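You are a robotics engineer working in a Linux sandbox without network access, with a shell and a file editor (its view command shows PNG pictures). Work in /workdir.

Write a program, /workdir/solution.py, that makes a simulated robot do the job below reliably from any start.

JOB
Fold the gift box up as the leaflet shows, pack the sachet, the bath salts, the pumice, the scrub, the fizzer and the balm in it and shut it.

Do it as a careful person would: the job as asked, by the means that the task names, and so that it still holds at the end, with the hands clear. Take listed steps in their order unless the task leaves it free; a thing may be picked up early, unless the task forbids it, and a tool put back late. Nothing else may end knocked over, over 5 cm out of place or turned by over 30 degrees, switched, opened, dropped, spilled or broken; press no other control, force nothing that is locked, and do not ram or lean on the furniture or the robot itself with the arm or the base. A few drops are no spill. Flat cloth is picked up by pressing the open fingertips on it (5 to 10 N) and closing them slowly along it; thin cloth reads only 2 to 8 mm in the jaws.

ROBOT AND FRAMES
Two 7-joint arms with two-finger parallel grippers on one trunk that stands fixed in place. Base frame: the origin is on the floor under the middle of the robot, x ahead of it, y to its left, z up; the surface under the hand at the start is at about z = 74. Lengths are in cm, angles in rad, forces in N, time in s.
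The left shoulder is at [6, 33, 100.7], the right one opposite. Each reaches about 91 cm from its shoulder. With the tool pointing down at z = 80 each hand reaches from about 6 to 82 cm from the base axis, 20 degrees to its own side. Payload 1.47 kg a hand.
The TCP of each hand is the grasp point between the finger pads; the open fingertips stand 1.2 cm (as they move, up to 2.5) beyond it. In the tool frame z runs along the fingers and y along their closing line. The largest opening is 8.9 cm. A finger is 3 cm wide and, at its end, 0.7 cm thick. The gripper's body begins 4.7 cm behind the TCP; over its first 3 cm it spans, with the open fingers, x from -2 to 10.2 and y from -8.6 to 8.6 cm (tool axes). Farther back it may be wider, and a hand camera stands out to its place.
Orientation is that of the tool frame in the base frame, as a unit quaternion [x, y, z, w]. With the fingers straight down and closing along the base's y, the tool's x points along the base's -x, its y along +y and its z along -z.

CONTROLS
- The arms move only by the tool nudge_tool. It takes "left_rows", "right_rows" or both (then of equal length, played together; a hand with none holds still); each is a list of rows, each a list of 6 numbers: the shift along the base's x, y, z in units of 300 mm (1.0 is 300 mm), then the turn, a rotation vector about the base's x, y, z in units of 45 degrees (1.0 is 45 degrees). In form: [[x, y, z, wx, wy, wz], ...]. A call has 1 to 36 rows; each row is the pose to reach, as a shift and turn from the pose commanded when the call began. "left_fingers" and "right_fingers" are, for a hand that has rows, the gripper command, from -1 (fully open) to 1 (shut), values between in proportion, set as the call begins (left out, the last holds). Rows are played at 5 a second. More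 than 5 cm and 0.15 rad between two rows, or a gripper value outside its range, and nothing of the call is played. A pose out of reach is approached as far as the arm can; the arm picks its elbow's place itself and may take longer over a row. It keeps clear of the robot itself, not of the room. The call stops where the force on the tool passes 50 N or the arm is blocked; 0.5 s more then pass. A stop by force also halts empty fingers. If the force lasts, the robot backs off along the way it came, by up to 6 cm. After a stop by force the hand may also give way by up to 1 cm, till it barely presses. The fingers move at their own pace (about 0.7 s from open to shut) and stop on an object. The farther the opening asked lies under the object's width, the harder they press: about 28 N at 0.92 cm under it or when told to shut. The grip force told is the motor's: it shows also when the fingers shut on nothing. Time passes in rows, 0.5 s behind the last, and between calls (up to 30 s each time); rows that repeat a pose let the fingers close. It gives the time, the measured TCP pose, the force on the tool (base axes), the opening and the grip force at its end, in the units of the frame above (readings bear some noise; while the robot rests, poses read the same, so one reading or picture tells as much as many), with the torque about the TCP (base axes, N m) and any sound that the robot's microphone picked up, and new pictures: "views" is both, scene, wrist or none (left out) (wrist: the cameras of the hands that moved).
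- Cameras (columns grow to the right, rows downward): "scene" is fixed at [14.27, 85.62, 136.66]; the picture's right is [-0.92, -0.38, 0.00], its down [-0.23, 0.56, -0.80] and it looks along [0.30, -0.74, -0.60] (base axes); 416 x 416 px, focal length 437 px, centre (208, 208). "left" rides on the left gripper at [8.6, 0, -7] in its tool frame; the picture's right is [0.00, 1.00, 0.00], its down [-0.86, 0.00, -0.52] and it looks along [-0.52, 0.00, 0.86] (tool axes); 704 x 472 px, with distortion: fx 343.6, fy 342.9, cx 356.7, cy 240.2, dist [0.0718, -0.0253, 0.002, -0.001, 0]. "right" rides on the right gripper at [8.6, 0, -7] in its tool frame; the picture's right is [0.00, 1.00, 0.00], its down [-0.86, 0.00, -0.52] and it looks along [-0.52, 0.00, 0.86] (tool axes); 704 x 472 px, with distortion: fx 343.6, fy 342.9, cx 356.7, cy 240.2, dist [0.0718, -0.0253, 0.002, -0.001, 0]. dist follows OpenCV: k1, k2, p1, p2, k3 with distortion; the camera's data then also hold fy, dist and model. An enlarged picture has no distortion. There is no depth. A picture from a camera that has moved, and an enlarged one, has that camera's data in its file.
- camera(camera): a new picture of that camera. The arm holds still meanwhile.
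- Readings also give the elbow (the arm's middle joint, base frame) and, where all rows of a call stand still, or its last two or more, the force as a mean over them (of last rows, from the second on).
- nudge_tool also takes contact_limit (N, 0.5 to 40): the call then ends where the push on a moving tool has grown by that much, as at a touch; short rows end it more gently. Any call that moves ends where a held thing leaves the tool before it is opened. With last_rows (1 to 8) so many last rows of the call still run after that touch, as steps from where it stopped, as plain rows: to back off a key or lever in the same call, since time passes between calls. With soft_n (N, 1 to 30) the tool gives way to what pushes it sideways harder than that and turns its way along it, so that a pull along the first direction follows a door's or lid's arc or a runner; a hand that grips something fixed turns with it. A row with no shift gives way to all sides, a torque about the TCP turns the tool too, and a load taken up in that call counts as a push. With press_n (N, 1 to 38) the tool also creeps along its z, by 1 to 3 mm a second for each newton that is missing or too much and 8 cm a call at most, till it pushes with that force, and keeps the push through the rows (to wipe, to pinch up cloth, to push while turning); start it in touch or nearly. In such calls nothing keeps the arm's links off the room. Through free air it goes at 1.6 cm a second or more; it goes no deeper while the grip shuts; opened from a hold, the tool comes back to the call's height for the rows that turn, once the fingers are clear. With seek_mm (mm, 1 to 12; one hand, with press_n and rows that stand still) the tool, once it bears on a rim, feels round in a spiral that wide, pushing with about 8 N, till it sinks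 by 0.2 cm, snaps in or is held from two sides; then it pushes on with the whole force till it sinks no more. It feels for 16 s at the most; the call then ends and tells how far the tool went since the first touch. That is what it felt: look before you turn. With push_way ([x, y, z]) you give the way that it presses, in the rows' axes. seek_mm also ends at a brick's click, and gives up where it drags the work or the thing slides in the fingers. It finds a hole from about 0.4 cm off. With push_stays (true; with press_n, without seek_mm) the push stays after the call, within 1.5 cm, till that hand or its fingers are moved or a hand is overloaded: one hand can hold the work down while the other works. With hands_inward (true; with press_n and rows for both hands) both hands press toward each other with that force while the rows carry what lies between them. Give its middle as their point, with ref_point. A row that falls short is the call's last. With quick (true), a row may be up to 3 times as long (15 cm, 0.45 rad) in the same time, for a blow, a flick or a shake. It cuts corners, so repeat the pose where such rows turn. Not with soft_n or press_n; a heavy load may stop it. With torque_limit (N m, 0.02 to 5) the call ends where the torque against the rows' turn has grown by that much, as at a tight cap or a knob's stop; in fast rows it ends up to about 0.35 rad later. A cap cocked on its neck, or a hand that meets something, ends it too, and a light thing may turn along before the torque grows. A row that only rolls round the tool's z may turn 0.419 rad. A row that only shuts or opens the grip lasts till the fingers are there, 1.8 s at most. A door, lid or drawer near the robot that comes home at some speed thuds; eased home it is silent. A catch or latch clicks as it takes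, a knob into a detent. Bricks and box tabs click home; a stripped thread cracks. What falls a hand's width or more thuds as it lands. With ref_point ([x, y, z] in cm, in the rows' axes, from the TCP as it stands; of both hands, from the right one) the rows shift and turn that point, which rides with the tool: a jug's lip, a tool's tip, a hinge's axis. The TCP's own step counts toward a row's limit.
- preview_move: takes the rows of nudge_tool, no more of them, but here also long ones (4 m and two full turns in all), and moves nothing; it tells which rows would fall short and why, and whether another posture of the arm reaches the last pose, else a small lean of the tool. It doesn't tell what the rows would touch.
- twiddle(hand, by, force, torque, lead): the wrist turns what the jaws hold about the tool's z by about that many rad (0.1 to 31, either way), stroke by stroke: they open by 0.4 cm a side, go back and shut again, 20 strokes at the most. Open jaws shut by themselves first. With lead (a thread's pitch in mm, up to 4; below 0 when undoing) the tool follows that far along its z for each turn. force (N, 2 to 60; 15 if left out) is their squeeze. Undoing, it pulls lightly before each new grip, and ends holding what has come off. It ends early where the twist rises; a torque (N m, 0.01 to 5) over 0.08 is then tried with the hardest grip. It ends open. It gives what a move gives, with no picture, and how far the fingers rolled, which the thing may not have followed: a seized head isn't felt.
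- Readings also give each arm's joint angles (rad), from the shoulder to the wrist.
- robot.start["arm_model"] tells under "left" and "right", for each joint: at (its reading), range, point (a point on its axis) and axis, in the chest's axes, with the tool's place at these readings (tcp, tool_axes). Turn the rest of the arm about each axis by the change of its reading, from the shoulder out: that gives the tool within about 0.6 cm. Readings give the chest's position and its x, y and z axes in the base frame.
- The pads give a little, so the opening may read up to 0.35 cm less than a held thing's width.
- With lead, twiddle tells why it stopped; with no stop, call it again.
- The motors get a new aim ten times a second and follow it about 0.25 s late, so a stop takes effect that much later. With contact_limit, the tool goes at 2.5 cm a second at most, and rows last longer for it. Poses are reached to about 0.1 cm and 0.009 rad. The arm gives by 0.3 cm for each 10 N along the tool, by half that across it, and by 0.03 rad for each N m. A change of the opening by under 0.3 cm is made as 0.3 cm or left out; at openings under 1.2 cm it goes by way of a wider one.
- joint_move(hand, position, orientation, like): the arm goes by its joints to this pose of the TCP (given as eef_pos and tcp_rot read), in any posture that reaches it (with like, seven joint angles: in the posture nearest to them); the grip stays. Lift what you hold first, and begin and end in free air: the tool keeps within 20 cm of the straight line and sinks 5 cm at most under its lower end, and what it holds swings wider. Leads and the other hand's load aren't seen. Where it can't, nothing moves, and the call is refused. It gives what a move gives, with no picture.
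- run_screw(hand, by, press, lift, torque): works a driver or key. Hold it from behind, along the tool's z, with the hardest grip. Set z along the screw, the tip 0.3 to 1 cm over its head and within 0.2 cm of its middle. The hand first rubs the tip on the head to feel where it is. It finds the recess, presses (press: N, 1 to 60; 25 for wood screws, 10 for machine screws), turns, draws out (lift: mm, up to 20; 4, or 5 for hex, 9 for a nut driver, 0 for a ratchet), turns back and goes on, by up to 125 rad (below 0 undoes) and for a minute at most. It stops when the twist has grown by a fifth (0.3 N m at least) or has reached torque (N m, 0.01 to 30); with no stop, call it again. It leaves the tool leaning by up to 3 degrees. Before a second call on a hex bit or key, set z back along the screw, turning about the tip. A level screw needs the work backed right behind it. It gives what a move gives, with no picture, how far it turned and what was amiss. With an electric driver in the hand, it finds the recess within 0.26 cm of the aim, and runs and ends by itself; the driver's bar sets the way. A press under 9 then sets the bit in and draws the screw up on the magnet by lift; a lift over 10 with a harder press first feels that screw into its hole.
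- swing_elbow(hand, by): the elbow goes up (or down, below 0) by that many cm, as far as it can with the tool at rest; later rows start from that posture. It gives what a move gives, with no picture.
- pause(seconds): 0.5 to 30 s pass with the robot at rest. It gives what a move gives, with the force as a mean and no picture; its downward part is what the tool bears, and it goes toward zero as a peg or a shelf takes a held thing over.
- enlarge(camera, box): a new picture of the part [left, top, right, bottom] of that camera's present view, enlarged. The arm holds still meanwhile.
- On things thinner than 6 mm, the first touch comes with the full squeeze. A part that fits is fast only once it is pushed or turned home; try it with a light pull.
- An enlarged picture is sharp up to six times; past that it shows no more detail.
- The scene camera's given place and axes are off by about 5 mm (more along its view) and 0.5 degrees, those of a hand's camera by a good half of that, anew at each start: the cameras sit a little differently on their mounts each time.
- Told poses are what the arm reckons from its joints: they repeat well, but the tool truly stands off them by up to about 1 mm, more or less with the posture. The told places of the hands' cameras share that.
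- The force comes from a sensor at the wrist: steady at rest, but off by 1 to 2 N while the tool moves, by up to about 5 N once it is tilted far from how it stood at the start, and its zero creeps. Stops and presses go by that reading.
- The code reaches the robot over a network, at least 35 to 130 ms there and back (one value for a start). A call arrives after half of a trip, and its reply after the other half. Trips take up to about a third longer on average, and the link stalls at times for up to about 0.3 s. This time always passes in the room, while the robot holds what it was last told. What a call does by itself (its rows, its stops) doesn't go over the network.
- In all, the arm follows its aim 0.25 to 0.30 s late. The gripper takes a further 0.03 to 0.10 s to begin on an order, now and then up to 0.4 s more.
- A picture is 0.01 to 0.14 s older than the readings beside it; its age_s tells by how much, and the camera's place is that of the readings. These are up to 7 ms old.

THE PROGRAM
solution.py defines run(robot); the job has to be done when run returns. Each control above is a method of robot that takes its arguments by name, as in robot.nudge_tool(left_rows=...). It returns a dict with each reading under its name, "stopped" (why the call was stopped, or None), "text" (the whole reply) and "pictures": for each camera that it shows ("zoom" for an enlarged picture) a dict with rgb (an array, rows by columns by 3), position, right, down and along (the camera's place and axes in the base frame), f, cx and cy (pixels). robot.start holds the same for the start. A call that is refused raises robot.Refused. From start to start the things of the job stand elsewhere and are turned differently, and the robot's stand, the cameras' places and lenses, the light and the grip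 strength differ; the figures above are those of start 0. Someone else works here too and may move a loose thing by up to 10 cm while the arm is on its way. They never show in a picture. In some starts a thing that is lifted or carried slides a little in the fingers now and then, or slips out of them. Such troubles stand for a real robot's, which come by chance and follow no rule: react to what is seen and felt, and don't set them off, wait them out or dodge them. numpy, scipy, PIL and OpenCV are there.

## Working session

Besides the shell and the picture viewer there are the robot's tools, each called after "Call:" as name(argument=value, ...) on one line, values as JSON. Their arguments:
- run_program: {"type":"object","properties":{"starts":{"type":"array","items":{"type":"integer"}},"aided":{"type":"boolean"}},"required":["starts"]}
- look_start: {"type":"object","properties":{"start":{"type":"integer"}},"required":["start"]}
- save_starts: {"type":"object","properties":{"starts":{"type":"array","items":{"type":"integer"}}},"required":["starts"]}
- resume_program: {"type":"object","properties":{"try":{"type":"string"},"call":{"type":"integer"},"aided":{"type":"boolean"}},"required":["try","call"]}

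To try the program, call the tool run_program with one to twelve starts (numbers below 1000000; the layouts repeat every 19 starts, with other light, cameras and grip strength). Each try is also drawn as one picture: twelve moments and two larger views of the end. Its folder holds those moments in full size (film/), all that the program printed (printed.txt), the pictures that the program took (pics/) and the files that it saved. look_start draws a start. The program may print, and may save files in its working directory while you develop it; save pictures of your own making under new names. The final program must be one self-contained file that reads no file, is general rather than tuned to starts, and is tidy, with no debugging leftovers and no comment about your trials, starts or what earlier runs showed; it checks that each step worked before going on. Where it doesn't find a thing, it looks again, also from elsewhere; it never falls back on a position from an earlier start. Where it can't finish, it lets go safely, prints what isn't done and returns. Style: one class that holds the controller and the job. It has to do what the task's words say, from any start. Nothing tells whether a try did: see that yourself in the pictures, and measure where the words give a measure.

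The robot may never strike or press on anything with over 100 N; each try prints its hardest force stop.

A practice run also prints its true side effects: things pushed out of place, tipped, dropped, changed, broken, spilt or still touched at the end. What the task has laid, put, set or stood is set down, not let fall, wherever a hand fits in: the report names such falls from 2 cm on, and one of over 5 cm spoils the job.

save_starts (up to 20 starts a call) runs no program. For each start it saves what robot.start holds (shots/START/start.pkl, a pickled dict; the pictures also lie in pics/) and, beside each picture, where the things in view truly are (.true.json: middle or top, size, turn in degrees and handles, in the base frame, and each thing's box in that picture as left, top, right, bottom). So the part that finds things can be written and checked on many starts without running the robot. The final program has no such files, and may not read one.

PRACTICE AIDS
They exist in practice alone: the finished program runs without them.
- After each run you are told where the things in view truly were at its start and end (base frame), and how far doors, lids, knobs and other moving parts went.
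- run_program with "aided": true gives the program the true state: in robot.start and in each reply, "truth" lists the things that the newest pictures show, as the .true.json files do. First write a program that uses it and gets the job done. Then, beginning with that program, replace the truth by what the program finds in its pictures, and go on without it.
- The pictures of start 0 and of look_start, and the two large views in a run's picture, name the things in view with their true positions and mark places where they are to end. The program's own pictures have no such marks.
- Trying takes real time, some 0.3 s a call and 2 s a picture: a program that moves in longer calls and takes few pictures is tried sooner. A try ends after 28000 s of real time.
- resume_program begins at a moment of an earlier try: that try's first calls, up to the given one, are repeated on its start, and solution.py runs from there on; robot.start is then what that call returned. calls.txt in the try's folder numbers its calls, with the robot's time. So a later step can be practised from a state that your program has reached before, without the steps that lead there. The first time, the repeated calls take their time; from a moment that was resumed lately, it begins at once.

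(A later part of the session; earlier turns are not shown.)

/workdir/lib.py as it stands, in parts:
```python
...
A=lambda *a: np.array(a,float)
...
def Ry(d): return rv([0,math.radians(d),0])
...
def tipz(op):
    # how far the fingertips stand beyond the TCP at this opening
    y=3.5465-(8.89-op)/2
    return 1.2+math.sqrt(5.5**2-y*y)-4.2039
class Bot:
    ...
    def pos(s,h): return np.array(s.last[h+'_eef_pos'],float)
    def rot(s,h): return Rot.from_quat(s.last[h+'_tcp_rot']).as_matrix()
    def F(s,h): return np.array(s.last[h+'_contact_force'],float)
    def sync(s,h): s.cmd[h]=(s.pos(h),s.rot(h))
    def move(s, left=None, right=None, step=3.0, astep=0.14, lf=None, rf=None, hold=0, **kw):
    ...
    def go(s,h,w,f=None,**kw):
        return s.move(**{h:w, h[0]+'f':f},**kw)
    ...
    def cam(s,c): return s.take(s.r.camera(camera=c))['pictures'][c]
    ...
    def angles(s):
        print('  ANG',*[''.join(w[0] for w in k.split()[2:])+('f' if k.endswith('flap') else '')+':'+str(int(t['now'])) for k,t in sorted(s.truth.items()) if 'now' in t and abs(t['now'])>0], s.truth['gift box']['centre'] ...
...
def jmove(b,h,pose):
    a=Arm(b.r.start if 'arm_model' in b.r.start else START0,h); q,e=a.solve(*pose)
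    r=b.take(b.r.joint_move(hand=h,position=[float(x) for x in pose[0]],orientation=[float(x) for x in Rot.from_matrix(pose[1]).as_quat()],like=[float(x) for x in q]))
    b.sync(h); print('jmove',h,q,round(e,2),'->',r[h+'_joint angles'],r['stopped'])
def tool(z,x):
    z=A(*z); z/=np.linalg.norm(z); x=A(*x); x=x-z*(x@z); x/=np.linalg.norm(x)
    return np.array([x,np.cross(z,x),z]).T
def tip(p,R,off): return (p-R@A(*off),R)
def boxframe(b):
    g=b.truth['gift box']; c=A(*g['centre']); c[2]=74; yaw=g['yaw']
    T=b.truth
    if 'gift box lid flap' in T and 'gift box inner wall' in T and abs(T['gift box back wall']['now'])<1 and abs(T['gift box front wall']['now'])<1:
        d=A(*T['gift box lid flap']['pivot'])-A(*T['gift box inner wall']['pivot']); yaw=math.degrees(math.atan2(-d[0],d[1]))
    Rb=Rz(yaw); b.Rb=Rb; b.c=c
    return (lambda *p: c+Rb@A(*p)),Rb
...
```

```bash
cd /workdir; ls; cat lib.py; ls runs
```

```text
e1.py
e2.py
e3.py
e4.py
last.sh
lib.py
mont.py
pics
runs
shots
solution.py
start0
v
vis.py
import numpy as np, cv2, json, math
from scipy.spatial.transform import Rotation as Rot
np.set_printoptions(precision=2, suppress=True, linewidth=200)
A=lambda *a: np.array(a,float)
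def rv(v): return Rot.from_rotvec(v).as_matrix()
def Rx(d): return rv([math.radians(d),0,0])
def Ry(d): return rv([0,math.radians(d),0])
def Rz(d): return rv([0,0,math.radians(d)])
DOWN=np.diag([-1.,1,-1])
def tipz(op):
    # how far the fingertips stand beyond the TCP at this opening
    y=3.5465-(8.89-op)/2
    return 1.2+math.sqrt(5.5**2-y*y)-4.2039
class Bot:
    def __init__(s, robot):
        s.r=robot; s.last=robot.start; s.cmd={}; s.truth={}
        s.take(robot.start)
        for h in ('left','right'): s.sync(h)
    def take(s,r):
        if 'left_eef_pos' in r: s.last=r
        for t in r.get('truth') or []: s.truth[t['name']]=t
        return r
    def pos(s,h): return np.array(s.last[h+'_eef_pos'],float)
    def rot(s,h): return Rot.from_quat(s.last[h+'_tcp_rot']).as_matrix()
    def F(s,h): return np.array(s.last[h+'_contact_force'],float)
    def sync(s,h): s.cmd[h]=(s.pos(h),s.rot(h))
    def move(s, left=None, right=None, step=3.0, astep=0.14, lf=None, rf=None, hold=0, **kw):
        W={h:w for h,w in (('left',left),('right',right)) if w is not None}
        W={h:(w if isinstance(w,list) else [w]) for h,w in W.items()}
        for h,f in (('left',lf),('right',rf)):
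            if f is not None and h not in W: W[h]=[s.cmd[h]]
        n=max(len(w) for w in W.values())
        for h in W: W[h]=[s.cmd[h]]+W[h]+[W[h][-1]]*(n-len(W[h]))
        P={h:[] for h in W}
        for i in range(n):
            k=1
            for h,w in W.items():
                k=max(k,math.ceil(np.linalg.norm(w[i+1][0]-w[i][0])/step-1e-6),math.ceil(Rot.from_matrix(w[i+1][1]@w[i][1].T).magnitude()/astep-1e-6))
            for h,w in W.items():
                d=Rot.from_matrix(w[i+1][1]@w[i][1].T).as_rotvec()
                for j in range(1,k+1): P[h].append((w[i][0]+(w[i+1][0]-w[i][0])*j/k, rv(d*j/k)@w[i][1]))
        for h in P: P[h]+= [P[h][-1]]*hold
        N=len(next(iter(P.values()))); i=0
        views=kw.pop('views',None)
        while i<N:
            m=min(36,N-i)
            while m>1 and any(Rot.from_matrix(p[1]@s.cmd[h][1].T).magnitude()>2.9 for h in P for p in P[h][i:i+m]): m-=1
            a=dict(kw)
            for h in P:
                p0,R0=s.cmd[h]
                a[h+'_rows']=[[*map(float,(p-p0)/30),*map(float,Rot.from_matrix(R@R0.T).as_rotvec()/(math.pi/4))] for p,R in P[h][i:i+m]]
            if i==0:
                if lf is not None: a['left_fingers']=float(1-2*lf/8.89)
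                if rf is not None: a['right_fingers']=float(1-2*rf/8.89)
            if views and i+m>=N: a['views']=views
            r=s.take(s.r.nudge_tool(**a))
            if r['stopped']:
                print('STOP',r['stopped'][:70])
                for h in P: s.sync(h)
                return r
            for h in P: s.cmd[h]=P[h][i+m-1]
            i+=m
        return r
    def go(s,h,w,f=None,**kw):
        return s.move(**{h:w, h[0]+'f':f},**kw)
    def rep(s,tag=''):
        print(tag,*[f"| {h[0]} {s.Rb.T@(s.pos(h)+s.rot(h)[:,2]*tipz(s.last[h+'_opening'])-s.c)} e{np.linalg.norm(s.pos(h)-s.cmd[h][0]):.2f} F{(s.Rb.T@A(*s.last.get(h+'_mean force',s.F(h)))).round(1)} o{s.last[h+'_opening']}" for h in ('left','right')])
    def cam(s,c): return s.take(s.r.camera(camera=c))['pictures'][c]
    def zoom(s,c,box): return s.take(s.r.enlarge(camera=c,box=[int(b) for b in box]))['pictures']['zoom']
    def angles(s):
        print('  ANG',*[''.join(w[0] for w in k.split()[2:])+('f' if k.endswith('flap') else '')+':'+str(int(t['now'])) for k,t in sorted(s.truth.items()) if 'now' in t and abs(t['now'])>0], s.truth['gift box']['centre'], s.truth['gift box']['yaw'], s.truth['gift box']['tilt'])
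class Arm:
    def __init__(s,start,h):
        m=start['arm_model'][h]; C=np.array(start['chest axes']).T; c=np.array(start['chest position'])
        s.q0=np.array(m['at']); s.lim=np.array(m['range']); s.pt=np.array(m['point'])@C.T+c; s.ax=np.array(m['axis'])@C.T
        s.ax/=np.linalg.norm(s.ax,axis=1)[:,None]
        s.p0=C@np.array(m['tcp'])+c; s.R0=C@Rot.from_matrix(np.array(m['tool_axes']).T).as_matrix()
    def fk(s,q):
        R=np.eye(3); t=np.zeros(3); P=[]; Z=[]
        for i in range(7):
            p=R@s.pt[i]+t; z=R@s.ax[i]; P.append(p); Z.append(z)
            Q=cv2.Rodrigues(z*(q[i]-s.q0[i]))[0]; R=Q@R; t=Q@(t-p)+p
        return R@s.p0+t,R@s.R0,np.array(P),np.array(Z)
    def ik(s,p,R,q,bias=True,n=60):
        q=np.array(q,float)
        for it in range(n):
            pp,RR,P,Z=s.fk(q)
            e=np.r_[(p-pp)/30,cv2.Rodrigues(R@RR.T)[0].ravel()]
            J=np.r_[np.cross(Z,pp-P).T/30,Z.T]
            Ji=J.T@np.linalg.inv(J@J.T+1e-3*np.eye(6))
            d=Ji@e
            if bias and it<n-10:
                g=np.zeros(7); g[2]=-q[2]*0.5; d+=g-Ji@(J@g)
            q=np.clip(q+d*min(1,0.4/max(1e-9,abs(d).max())),s.lim[:,0]+.05,s.lim[:,1]-.05)
        pp,RR,P,Z=s.fk(q)
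        return q,np.linalg.norm(p-pp)+30*Rot.from_matrix(R@RR.T).magnitude()
    def seed(s,p):
        a=math.atan2(p[1]-s.pt[0][1],p[0]-s.pt[0][0])
        return A(a*s.ax[0][2],0.3,0,1.5,0,1.3,0)
    def solve(s,p,R):
        best=None
        for j7 in (0,-2,2):
            q=s.seed(p); q[6]=j7
            q,e=s.ik(p,R,q)
            if best is None or e<best[1]-0.05: best=(q,e)
        return best
def jmove(b,h,pose):
    a=Arm(b.r.start if 'arm_model' in b.r.start else START0,h); q,e=a.solve(*pose)
    r=b.take(b.r.joint_move(hand=h,position=[float(x) for x in pose[0]],orientation=[float(x) for x in Rot.from_matrix(pose[1]).as_quat()],like=[float(x) for x in q]))
    b.sync(h); print('jmove',h,q,round(e,2),'->',r[h+'_joint angles'],r['stopped'])
def tool(z,x):
    z=A(*z); z/=np.linalg.norm(z); x=A(*x); x=x-z*(x@z); x/=np.linalg.norm(x)
    return np.array([x,np.cross(z,x),z]).T
def tip(p,R,off): return (p-R@A(*off),R)
def boxframe(b):
    g=b.truth['gift box']; c=A(*g['centre']); c[2]=74; yaw=g['yaw']
    T=b.truth
    if 'gift box lid flap' in T and 'gift box inner wall' in T and abs(T['gift box back wall']['now'])<1 and abs(T['gift box front wall']['now'])<1:
        d=A(*T['gift box lid flap']['pivot'])-A(*T['gift box inner wall']['pivot']); yaw=math.degrees(math.atan2(-d[0],d[1]))
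    Rb=Rz(yaw); b.Rb=Rb; b.c=c
    return (lambda *p: c+Rb@A(*p)),Rb
START0={'arm_model': {'left': {'at': [0.47874, -0.10123, 0.0391, 1.92178, 0.00454, 1.31912, -2.62585], 'range': [[-3.05433, 3.05433], [-2.02458, 2.05949], [-3.05433, 3.05433], [-0.05236, 3.15905], [-3.05433, 3.05433], [-1.65806, 3.10669], [-3.05433, 3.05433]], 'point': [[6.0, 33.0, 0.0], [6.0, 33.0, 0.0], [3.37, 34.36, 29.15], [7.91, 31.78, 29.68], [38.42, 14.41, 28.72], [38.42, 14.41, 28.72], [45.04, 10.64, 19.03]], 'axis': [[0.0, 0.0, -1.0], [0.4606, 0.8876, 0.0], [0.0897, -0.0465, -0.9949], [0.4948, 0.869, 0.004], [-0.8425, 0.4786, 0.2473], [0.4939, 0.8695, -0.0004], [-0.0013, 0.0012, 1.0]], 'slides': [False, False, False, False, False, False, False], 'tcp': [45.06, 10.63, 4.05], 'tool_axes': [[-1.0, 0.0008, -0.0013], [0.0008, 1.0, -0.0012], [0.0013, -0.0012, -1.0]]}, 'right': {'at': [-1.59331, -0.45658, 1.27653, 2.04762, 0.4571, 1.26711, 2.64801], 'range': [[-3.05433, 3.05433], [-2.02458, 2.05949], [-3.05433, 3.05433], [-0.05236, 3.15905], [-3.05433, 3.05433], [-1.65806, 3.10669], [-3.05433, 3.05433]], 'point': [[6.0, -33.0, 0.0], [6.0, -33.0, 0.0], [6.29, -20.09, 26.3], [11.28, -21.57, 26.97], [43.52, -35.04, 23.39], [43.52, -35.04, 23.39], [50.21, -38.65, 13.69]], 'axis': [[0.0, 0.0, 1.0], [0.9997, -0.0225, 0.0], [0.0099, 0.4407, 0.8976], [0.3092, 0.8523, -0.4219], [0.8403, -0.4526, -0.2983], [0.474, 0.8805, -0.0007], [0.0003, -0.0009, -1.0]], 'slides': [False, False, False, False, False, False, False], 'tcp': [50.22, -38.66, -1.29], 'tool_axes': [[-1.0, 0.0002, -0.0003], [0.0002, 1.0, -0.0009], [0.0003, -0.0009, -1.0]]}}, 'chest axes': [[1.0, 0.0, 0.0], [0.0, 1.0, 0.0], [0.0, 0.0, 1.0]], 'chest position': [0.0, -0.0, 100.7]}
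def project(p,X):
    d=X-p['position']; z=d@p['along']; x=d@p['right']/z; y=d@p['down']/z
    if p.get('dist') is not None:
        k1,k2,p1,p2,k3=p['dist']; r=x*x+y*y; g=1+k1*r+k2*r*r+k3*r**3
        x,y=x*g+2*p1*x*y+p2*(r+2*x*x), y*g+p1*(r+2*y*y)+2*p2*x*y
    return np.stack([p['cx']+p['f']*x,p['cy']+p.get('fy',p['f'])*y],-1)
002_start8
003_start2
004_start11
005_start11
006_start18
007_start18
008_start18
009_start18
010_start18
011_start18
012_start18
013_start0
013_start1
013_start14
013_start16
013_start5
013_start8
014_start18
```

```bash
cd /workdir; cat last.sh; cat vis.py; cat mont.py; ls e*.py; cat $(ls -t e*.py | head -1)
```

```text
#!/bin/bash
# usage: last.sh [cols] [scale] [sed range] [glob]
d=$(ls -d runs/* | tail -1)
python3 mont.py v/a.png ${1:-3} ${2:-1} $(ls $d/pics/*${4}.png | grep -v /000_ | sed -n "${3:-p}")
echo $d
import numpy as np, cv2, json
def load(f):
    p=json.load(open(f[:-4]+'.json')); p={k:(np.array(v) if isinstance(v,list) else v) for k,v in p.items()}
    p['rgb']=cv2.imread(f)[:,:,::-1].copy(); return p
def project(p,X):
    d=X-p['position']; z=d@p['along']; x=d@p['right']/z; y=d@p['down']/z
    if p.get('dist') is not None:
        k1,k2,p1,p2,k3=p['dist']; r=x*x+y*y; g=1+k1*r+k2*r*r+k3*r**3
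        x,y=x*g+2*p1*x*y+p2*(r+2*x*x), y*g+p1*(r+2*y*y)+2*p2*x*y
    return np.stack([p['cx']+p['f']*x,p['cy']+p.get('fy',p['f'])*y],-1)
def rect(p,c,yaw,xr,yr,s,z):
    a=np.radians(yaw); R=np.array([[np.cos(a),-np.sin(a),0],[np.sin(a),np.cos(a),0],[0,0,1]])
    u,v=np.meshgrid(np.arange(yr[0],yr[1],1/s),np.arange(xr[0],xr[1],1/s))
    X=np.stack([v,u,0*u],-1)@R.T+[c[0],c[1],z]
    q=project(p,X).astype(np.float32)
    return cv2.remap(p['rgb'],q[...,0]-0.5,q[...,1]-0.5,cv2.INTER_CUBIC)
import sys, cv2, numpy as np
def mont(files, out, cols=4, scale=1.0):
    ims=[cv2.imread(f) if isinstance(f,str) else f for f in files]
    ims=[cv2.resize(i,None,fx=scale,fy=scale,interpolation=cv2.INTER_AREA if scale<1 else cv2.INTER_CUBIC) for i in ims]
    h=max(i.shape[0] for i in ims); w=max(i.shape[1] for i in ims)
    rows=(len(ims)+cols-1)//cols
    M=np.zeros((rows*h,cols*w,3),np.uint8)
    for k,i in enumerate(ims):
        r,c=divmod(k,cols); M[r*h:r*h+i.shape[0],c*w:c*w+i.shape[1]]=i
        if isinstance(files[k],str): cv2.putText(M,'/'.join(files[k].split('/')[-3:])[-36:],(c*w+3,r*h+14),0,0.45,(0,0,255),1)
    cv2.imwrite(out,M)
if __name__=='__main__':
    mont(sys.argv[4:],sys.argv[1],int(sys.argv[2]),float(sys.argv[3]))
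e1.py
e2.py
e3.py
e4.py
def run(robot):
    b=Bot(robot); B,Rb=boxframe(b)
    Rh=Rb@tool((0,math.sin(.7),-math.cos(.7)),(0,1,1))
    b.move(lf=8.89,rf=0)
    Rl=Rb@tool((0,0,-1),(0,1,0))
    T=(0,0,2.5)
    P=(0,-4.44,1.2)
    jmove(b,'left',tip(B(-16,0,14),Rl,P))
    jmove(b,'right',tip(B(5,-1,8),Rh,T))
    b.move(right=tip(B(5,-1,1.6),Rh,T),hold=1)
    r=b.go('right',b.cmd['right'],hold=8,press_n=25,push_way=[0,0,-1],push_stays=True); b.sync('right')
    b.go('left',tip(B(-14.8,0,5),Rl,P),hold=1); b.cam('left'); b.cam('scene'); B,Rb=boxframe(b)
    def pp(): return Rb.T@(b.pos('left')+b.rot('left')@A(*P)-b.c)
    def rep(t): print(t,pp(),(Rb.T@A(*b.last.get('left_mean force',b.F('left')))).round(1),b.last['left_opening'])
    for phi,over,adv,pn in ((3,0.4,0.15,3),(3,0.6,0.1,6),(6,0.4,0.15,4)):
        print('phi',phi,over,adv)
        Rl=Rb@Ry(-phi)@tool((0,0,-1),(0,1,0))
        b.go('left',tip(B(-15,0,0.8),Rl,P),hold=1)
        b.go('left',tip(B(-15,0,0.1),Rl,P),step=0.2,hold=1)
        b.go('left',b.cmd['left'],hold=4,press_n=pn,push_way=[0,0,-1]); rep('low')
        x=-14.5+over
        b.go('left',tip(B(x,0,0.1),Rl,P),step=0.1,hold=2,press_n=pn,push_way=[0,0,-1]); rep('edge')
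        z0=pp()[2]
        b.cmd['left']=tip(B(x,0,z0-0.03*pn),Rl,P)
        for a in (4,8,12,16,20,25):
            r=4.8; c=math.cos(math.radians(a)); s=math.sin(math.radians(a))
            b.go('left',tip(B(x+r-r*c+adv,0,z0+r*s),Rl,P),hold=2); rep(a)
        b.cam('left'); b.angles()
        b.sync('left')
        b.go('left',tip(B(-15.5,0,2),Rl,P),hold=1); b.cam('left'); b.angles(); B,Rb=boxframe(b)
```

View /workdir/start0/pics/000_scene.png

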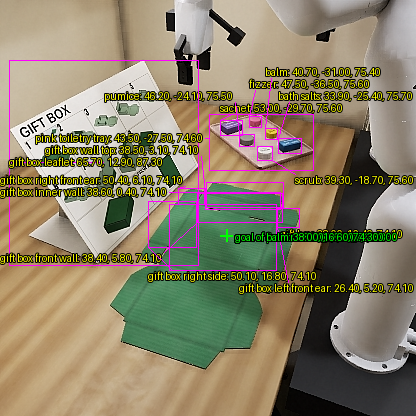

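```bash
cd /workdir; ls runs/002_start8/pics runs/003_start2/pics runs/013_start0/pics v; cat runs/014_start18/printed.txt | tail -50
```

```text
runs/002_start8/pics:
000_left.json
000_left.png
000_right.json
000_right.png
000_scene.json
000_scene.png
001_zoom.json
001_zoom.png
002_zoom.json
002_zoom.png
003_zoom.json
003_zoom.png
004_zoom.json
004_zoom.png
005_zoom.json
005_zoom.png
006_zoom.json
006_zoom.png
007_zoom.json
007_zoom.png
008_zoom.json
008_zoom.png
009_zoom.json
009_zoom.png
010_zoom.json
010_zoom.png

runs/003_start2/pics:
000_left.json
000_left.png
000_right.json
000_right.png
000_scene.json
000_scene.png
002_left.json
002_left.png
004_left.json
004_left.png
007_left.json
007_left.png
009_left.json
009_left.png
012_right.json
012_right.png
015_right.json
015_right.png
017_right.json
017_right.png

runs/013_start0/pics:
000_left.json
000_left.png
000_right.json
000_right.png
000_scene.json
000_scene.png
004_left.json
004_left.png
005_right.json
005_right.png
006_scene.json
006_scene.png

v:
a.png
b.png
jmove left [ 0.45 -0.61  0.    2.81 -0.    0.94  2.11] 0.0 -> [0.438, -0.616, 0.009, 2.813, 0.009, 0.942, 2.096] None
jmove right [ 0.81  0.61  0.    1.72  1.08  0.58 -1.72] 0.0 -> [0.801, 0.613, 0.021, 1.723, 1.063, 0.565, -1.702] None
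phi 3 0.4 0.15
low [-15.03  -0.09   0.01] [-0.1  1.   2.9] 8.88
edge [-14.36  -0.11   0.03] [-4.5 -1.1  2.9] 8.88
4 [-14.28   0.02   0.28] [-4.5 -0.3 -0.6] 8.88
8 [-14.24   0.     0.6 ] [-4.4  0.9 -1.7] 8.88
12 [-13.94  -0.11   1.09] [-0.3  0.1  0.1] 8.88
16 [-13.77  -0.11   1.45] [0.  0.1 0.2] 8.88
20 [-13.74  -0.06   1.73] [0.2 0.1 0.1] 8.88
25 [-13.57  -0.08   2.2 ] [ 0.  -0.   0.2] 8.88
  ANG [42.5, 22.5, 74.1] 5.0 0
  ANG [42.5, 22.5, 74.1] 5.0 0
phi 3 0.6 0.1
low [-14.98  -0.01   0.  ] [-0.9  1.7  5.6] 8.93
edge [-14.33  -0.01   0.03] [-8.6 -2.2  5.7] 8.93
4 [-14.21   0.14   0.3 ] [-6.2  0.7 -0.6] 8.88
8 [-14.17   0.15   0.62] [-6.5  1.1 -0.9] 8.88
12 [-14.14   0.18   0.9 ] [-6.2  0.8 -1.7] 8.88
16 [-14.05   0.18   1.19] [-6.5  0.4 -2.5] 8.88
20 [-13.49   0.03   1.75] [0.2 0.  0.2] 8.88
25 [-13.31  -0.01   2.21] [ 0.1 -0.1  0.2] 8.88
  ANG [42.7, 22.7, 74.1] 5.0 0
  ANG [42.7, 22.7, 74.1] 5.0 0
phi 6 0.4 0.15
low [-15.01  -0.03   0.06] [-0.5  0.7  3.9] 8.88
edge [-14.41  -0.01   0.06] [-4.8  0.1  4.9] 8.88
4 [-14.34   0.07   0.35] [-5.7 -1.6 -0.7] 8.88
8 [-14.32   0.08   0.66] [-5.4 -0.5 -0.9] 8.88
12 [-14.25   0.1    0.95] [-4.9 -0.3 -1.7] 8.88
16 [-13.76  -0.02   1.51] [0.3 0.2 0.2] 8.88
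20 [-13.68  -0.03   1.82] [0.2 0.1 0.2] 8.88
25 [-13.54  -0.02   2.18] [0.1 0.2 0.2] 8.88
  ANG [42.7, 22.7, 74.1] 4.0 0
  ANG [42.7, 22.7, 74.1] 4.0 0
```

```bash
cd /workdir; python3 mont.py v/a.png 3 1 runs/002_start8/pics/00[2-9]_zoom.png runs/002_start8/pics/010_zoom.png; python3 -c "
import cv2; print(cv2.imread('v/a.png').shape)"
```

```text
(1248, 1248, 3)
```

View /workdir/v/a.png

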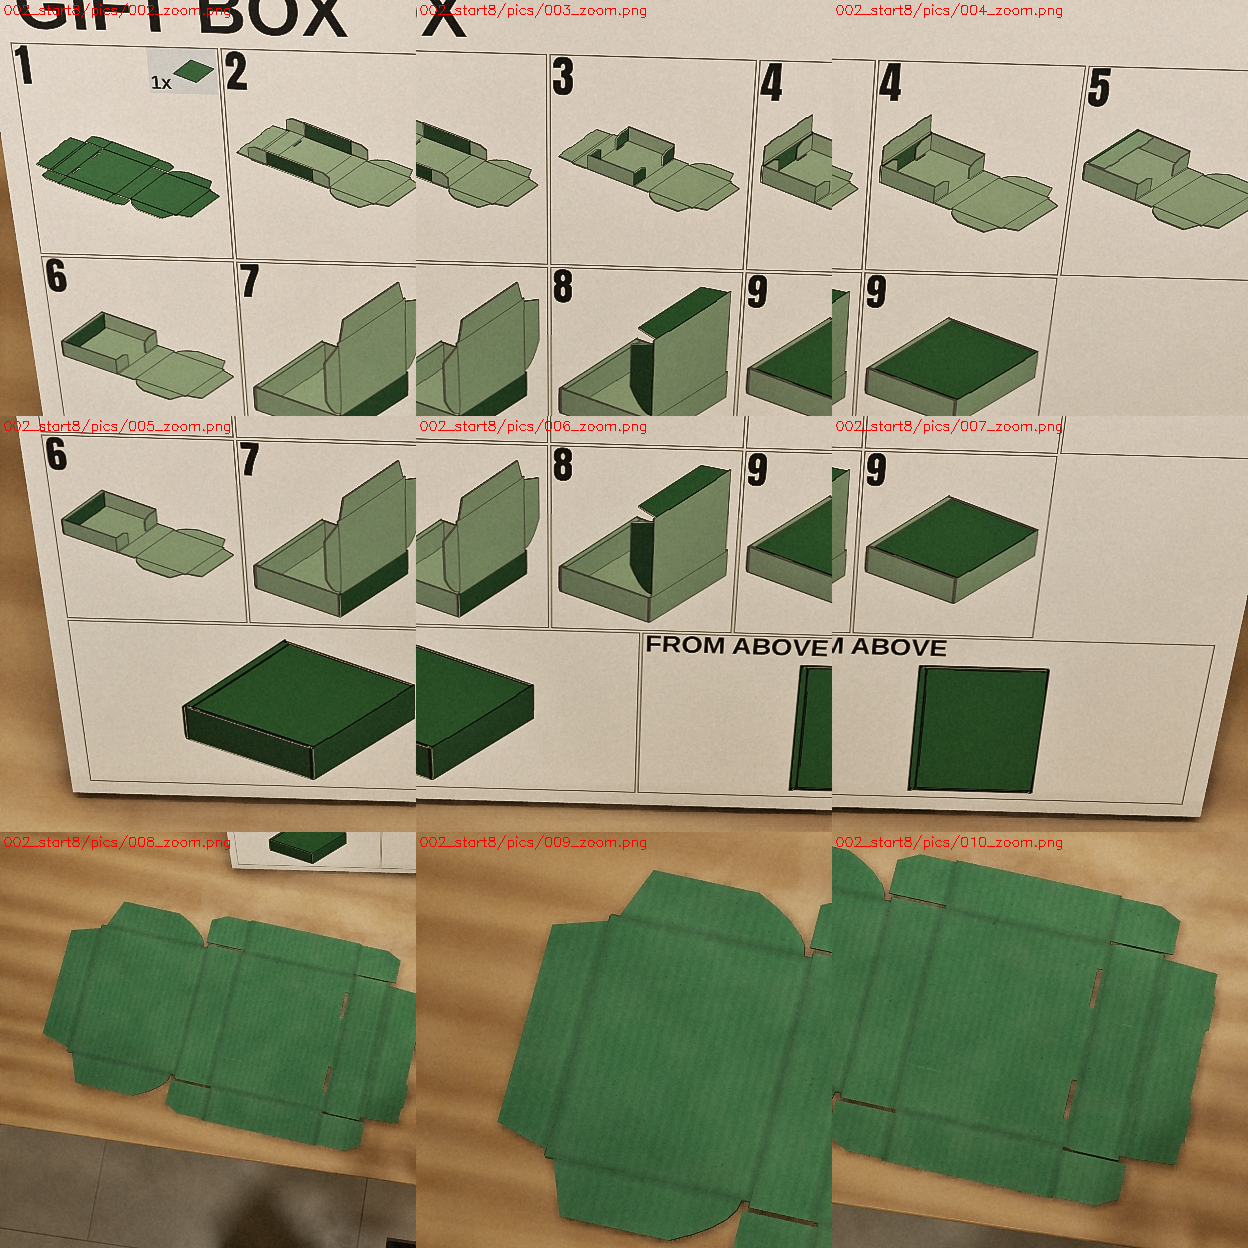

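View /workdir/runs/013_start0/pics/004_left.png

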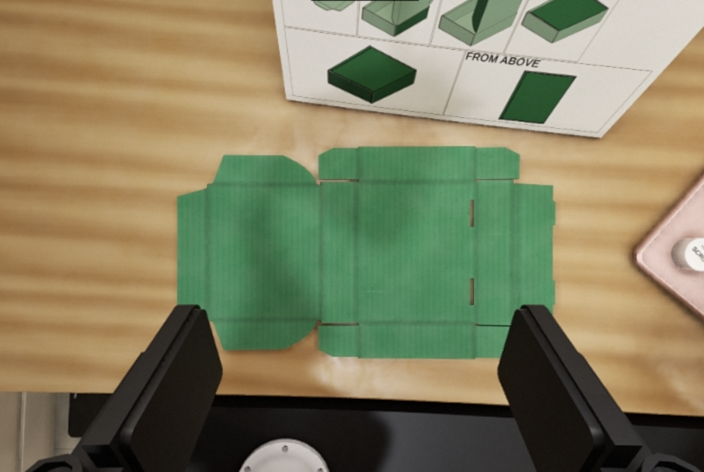

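```bash
cd /workdir; cat > e5.py <<'EOF'
def run(robot):
    b=Bot(robot); B,Rb=boxframe(b)
    Rh=Rb@tool((0,math.sin(.7),-math.cos(.7)),(0,1,1))
    b.move(lf=8.89,rf=0)
    Rl=Rb@tool((0,0,-1),(0,1,0))
    T=(0,0,2.5)
    P=(0,-4.44,1.2)
    jmove(b,'left',tip(B(-16,0,14),Rl,P))
    jmove(b,'right',tip(B(5,-1,8),Rh,T))
    b.move(right=tip(B(5,-1,1.6),Rh,T),hold=1)
    r=b.go('right',b.cmd['right'],hold=8,press_n=35,push_way=[0,0,-1],push_stays=True); b.sync('right')
    b.go('left',tip(B(-14.8,0,5),Rl,P),hold=1); b.cam('left'); b.cam('scene'); B,Rb=boxframe(b)
    def pp(): return Rb.T@(b.pos('left')+b.rot('left')@A(*P)-b.c)
    def rep(t): print(t,pp(),(Rb.T@A(*b.last.get('left_mean force',b.F('left')))).round(1),b.last['left_opening'])
    for phi,over,adv,pn in ((3,0.8,0.4,6),):
        print('phi',phi,over,adv)
        Rl=Rb@Ry(-phi)@tool((0,0,-1),(0,1,0))
        b.go('left',tip(B(-15,0,0.8),Rl,P),hold=1)
        b.go('left',tip(B(-15,0,0.1),Rl,P),step=0.2,hold=1)
        b.go('left',b.cmd['left'],hold=4,press_n=pn,push_way=[0,0,-1]); rep('low')
        x=-14.5+over
        b.go('left',tip(B(x,0,0.1),Rl,P),step=0.1,hold=2,press_n=pn,push_way=[0,0,-1]); rep('edge')
        z0=pp()[2]
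        b.cmd['left']=tip(B(x,0,z0-0.03*pn),Rl,P)
        for a in (4,8,12,16,20,25,30,35,40,45):
            r=4.8; c=math.cos(math.radians(a)); s=math.sin(math.radians(a))
            ad=adv*(1+a/30)
            b.go('left',tip(B(x+r-r*c+ad*c,0,z0+r*s-ad*s*0.5),Rl,P),hold=2); rep(a)
        b.cam('left'); b.angles()
        b.sync('left')
        b.go('left',tip(B(-15.5,0,3),Rl,P),hold=1); b.cam('left'); b.angles(); B,Rb=boxframe(b)
EOF
cat lib.py e5.py > solution.py
```

```text
(no output)
```

Call:
run_program(starts=[18], aided=true)

```text
start 18: the program ran to its end; ended at 37 s after 25 calls; force stops 0; side effects: gift box is still touched; picture: runs/015_start18/film.png
truly, at the start (base frame, cm): gift box middle [42.1, 22.1, 74.1], turned 5.0 degrees; sachet middle [61.7, -12.1, 75.6], turned -85.0 degrees; gift box inside top [42.1, 22.3, 74.3], turned 5.0 degrees; bath salts middle [44.2, -20.8, 75.7], turned -94.0 degrees; pumice middle [52.9, -12.0, 75.5], turned -89.0 degrees; scrub middle [44.1, -12.2, 75.6], turned -97.0 degrees; fizzer middle [61.8, -20.8, 75.6], turned -89.0 degrees; balm middle [53.0, -20.8, 75.4], turned -79.0 degrees; gift box front wall middle [43.1, 11.6, 74.1], turned to -0.0 degrees (shut 90.0, open 0.0); gift box wall top middle [43.3, 8.9, 74.1], turned to -0.0 degrees (shut 90.0, open 0.0); gift box left side middle [30.1, 21.0, 74.1], turned to 0.0 degrees (shut 90.0, open 0.0); gift box right side middle [54.1, 23.2, 74.1], turned to 0.0 degrees (shut 90.0, open 0.0); gift box inner wall middle [43.6, 6.2, 74.1], turned to 0.0 degrees (shut 90.0, open 0.0); gift box back wall middle [41.1, 32.7, 74.1], turned to -0.0 degrees (shut 90.0, open 0.0); gift box left front ear middle [31.1, 10.3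, 74.1], turned to -0.0 degrees (shut 90.0, open 0.0); gift box right front ear middle [55.1, 12.5, 74.1], turned to -0.0 degrees (shut 90.0, open 0.0)
truly, at the end (base frame, cm): gift box middle [43.1, 22.8, 74.1], turned 5.0 degrees; sachet middle [61.7, -12.1, 75.6], turned -85.0 degrees; gift box inside top [43.1, 23.0, 74.3], turned 5.0 degrees; pumice middle [52.9, -12.0, 75.5], turned -89.0 degrees; scrub middle [44.1, -12.2, 75.6], turned -97.0 degrees; gift box left side middle [31.2, 21.8, 74.8], turned to 15.8 degrees (shut 90.0, open 0.0); gift box right side middle [55.2, 23.8, 74.2], turned to 0.0 degrees (shut 90.0, open 0.0); gift box front wall middle [44.0, 12.2, 74.2], turned to 0.0 degrees (shut 90.0, open 0.0); gift box left front ear middle [32.1, 11.1, 74.8], turned to 0.0 degrees (shut 90.0, open 0.0); gift box right front ear middle [56.0, 13.1, 74.2], turned to 0.0 degrees (shut 90.0, open 0.0); gift box left back ear middle [30.3, 32.3, 74.8], turned to 0.0 degrees (shut 90.0, open 0.0); gift box wall top middle [44.3, 9.5, 74.2], turned to -0.0 degrees (shut 90.0, open 0.0); gift box inner wall middle [44.5, 6.8, 74.2], turned to -0.0 degrees (shut 90.0, open 0.0); gift box back wall middle [42.2, 33.3, 74.1], turned to 0.0 degrees (shut 90.0, open 0.0); gift box right back ear middle [54.2, 34.3, 74.2], turned to 0.0 degrees (shut 90.0, open 0.0); gift box left lid wing middle [30.3, 42.7, 74.2], turned to 0.0 degrees (shut 90.0, open 0.0)
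truly, parts that move: gift box front wall turns from 90 (shut) to 0 (open) degrees: -0 at the start, -0 to -0 on the way, 0 at the end; gift box wall top turns from 90 (shut) to 0 (open) degrees: -0 at the start, -0 to -0 on the way, -0 at the end; gift box left side turns from 90 (shut) to 0 (open) degrees: 0 at the start, 0 to 40.8 on the way, 15.8 at the end; gift box right side turns from 90 (shut) to 0 (open) degrees: 0 at the start, 0 to 0 on the way, 0 at the end; gift box inner wall turns from 90 (shut) to 0 (open) degrees: 0 at the start, 0 to 0 on the way, -0 at the end; gift box back wall turns from 90 (shut) to 0 (open) degrees: -0 at the start, -0 to -0 on the way, 0 at the end; gift box left front ear turns from 90 (shut) to 0 (open) degrees: -0 at the start, -0 to -0 on the way, 0 at the end; gift box right front ear turns from 90 (shut) to 0 (open) degrees: -0 at the start, -0 to -0 on the way, 0 at the end
jmove left [ 0.45 -0.61  0.    2.81 -0.    0.94  2.11] 0.0 -> [0.438, -0.616, 0.009, 2.813, 0.009, 0.942, 2.096] None
jmove right [ 0.81  0.61  0.    1.72  1.08  0.58 -1.72] 0.0 -> [0.787, 0.613, 0.033, 1.724, 1.066, 0.562, -1.709] None
phi 3 0.8 0.4
low [-15.06  -0.1    0.03] [-1.2  1.1  5.4] 8.88
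edge [-14.23  -0.06   0.04] [-9.2 -0.2  6.7] 8.93
4 [-13.82   0.13   0.27] [-8.8  0.8 -0.5] 8.93
8 [-13.76   0.14   0.53] [-7.7  2.1 -1.3] 8.93
12 [-13.71   0.14   0.85] [-9.3  0.9 -1.2] 8.93
16 [-13.63   0.18   1.11] [-10.4   0.4  -1.7] 8.93
20 [-13.54   0.19   1.39] [-10.2   2.3  -1.8] 8.93
25 [-13.39   0.19   1.77] [-11.1   1.   -0.5] 8.93
30 [-13.16   0.21   2.15] [-11.9   1.8   0.7] 8.93
35 [-12.97   0.21   2.46] [-13.    1.9   2.6] 8.93
40 [-12.73   0.2    2.84] [-13.    2.9   4.1] 8.93
45 [-12.43   0.21   3.14] [-14.2   2.3   6.2] 8.93
  ANG ls:40 [43.1, 22.8, 74.1] 5.0 0
  ANG ls:15 [43.1, 22.8, 74.1] 5.0 0
```

```bash
cd /workdir; cat > e6.py <<'EOF'
def run(robot):
    b=Bot(robot); B,Rb=boxframe(b)
    Rh=Rb@tool((0,math.sin(.7),-math.cos(.7)),(0,1,1))
    b.move(lf=8.89,rf=0)
    Rl=Rb@tool((0,0,-1),(0,1,0))
    T=(0,0,2.5)
    P=(0,-4.44,1.2)
    jmove(b,'left',tip(B(-16,0,14),Rl,P))
    jmove(b,'right',tip(B(5,-1,8),Rh,T))
    b.move(right=tip(B(5,-1,1.6),Rh,T),hold=1)
    r=b.go('right',b.cmd['right'],hold=8,press_n=35,push_way=[0,0,-1],push_stays=True); b.sync('right')
    b.go('left',tip(B(-14.8,0,5),Rl,P),hold=1); b.cam('left'); B,Rb=boxframe(b)
    def pp(): return Rb.T@(b.pos('left')+b.rot('left')@A(*P)-b.c)
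    def rep(t): print(t,pp(),(Rb.T@A(*b.last.get('left_mean force',b.F('left')))).round(1),b.last['left_opening'],b.last['time_s'])
    phi,over,pn=3,0.8,6
    Rl=Rb@Ry(-phi)@tool((0,0,-1),(0,1,0))
    b.go('left',[tip(B(-15,0,0.8),Rl,P),tip(B(-15,0,0.1),Rl,P)],step=1,hold=1)
    b.go('left',b.cmd['left'],hold=4,press_n=pn,push_way=[0,0,-1]); rep('low')
    x=-14.5+over
    b.go('left',tip(B(x,0,0.1),Rl,P),step=0.2,hold=1,press_n=pn,push_way=[0,0,-1]); rep('edge')
    z0=pp()[2]
    b.cmd['left']=tip(B(x,0,z0-0.03*pn),Rl,P)
    W=[]
    for a in (4,8,12,16,20,25,30,35,40,45,50,55,60):
        r=4.8; c=math.cos(math.radians(a)); s=math.sin(math.radians(a))
        ad=0.4
        W.append(tip(B(x+r-r*c+ad,0,z0+r*s*(1-0.1*a/60)),Rl,P))
    b.go('left',W,hold=1); rep(60); b.cam('left'); b.angles(); B,Rb=boxframe(b)
    b.go('left',[tip(B(-11.6,0,3.0),Rl,P),tip(B(-10.6,0,2.0),Rl,P),tip(B(-10,0,1.6),Rl,P)],step=0.5,hold=1); rep(90); b.cam('left'); b.angles(); B,Rb=boxframe(b)
    Rl=Rb@tool((0,0,-1),(0,1,0))
    def at(a,op): 
        R=Rb@Ry(a-90)@Rb.T
        return (B(-9.65,0,0.15)+R@A(0,0,1.3+tipz(op)),R@Rl)
    b.go('left',at(85,8.89),hold=1); b.cam('left'); b.angles()
    b.go('left',at(85,0),hold=1)
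    b.go('left',at(85,0),f=0,hold=4); b.cam('left'); b.angles()
    b.go('right',(b.pos('right')+A(0,0,8)-b.rot('right')[:,2]*6,b.rot('right')))
    for a in (90,105,115,125,135):
        b.go('left',[at(k,0) for k in range(85,a+1,5)],hold=3); b.rep(a); print(b.last['left_moment']); b.cam('left'); b.angles()
        b.go('left',[at(k,0) for k in range(a,a-26,-5)],hold=3); b.rep(a-25); print(b.last['left_moment']); b.cam('left'); b.angles()
        b.go('left',at(a-25,0),f=4,hold=3); b.cam('left'); b.angles()
        b.go('left',at(a-25,0),f=0,hold=3)
        b.go('left',at(85,0))
EOF
cat lib.py e6.py > solution.py
```

```text
(no output)
```

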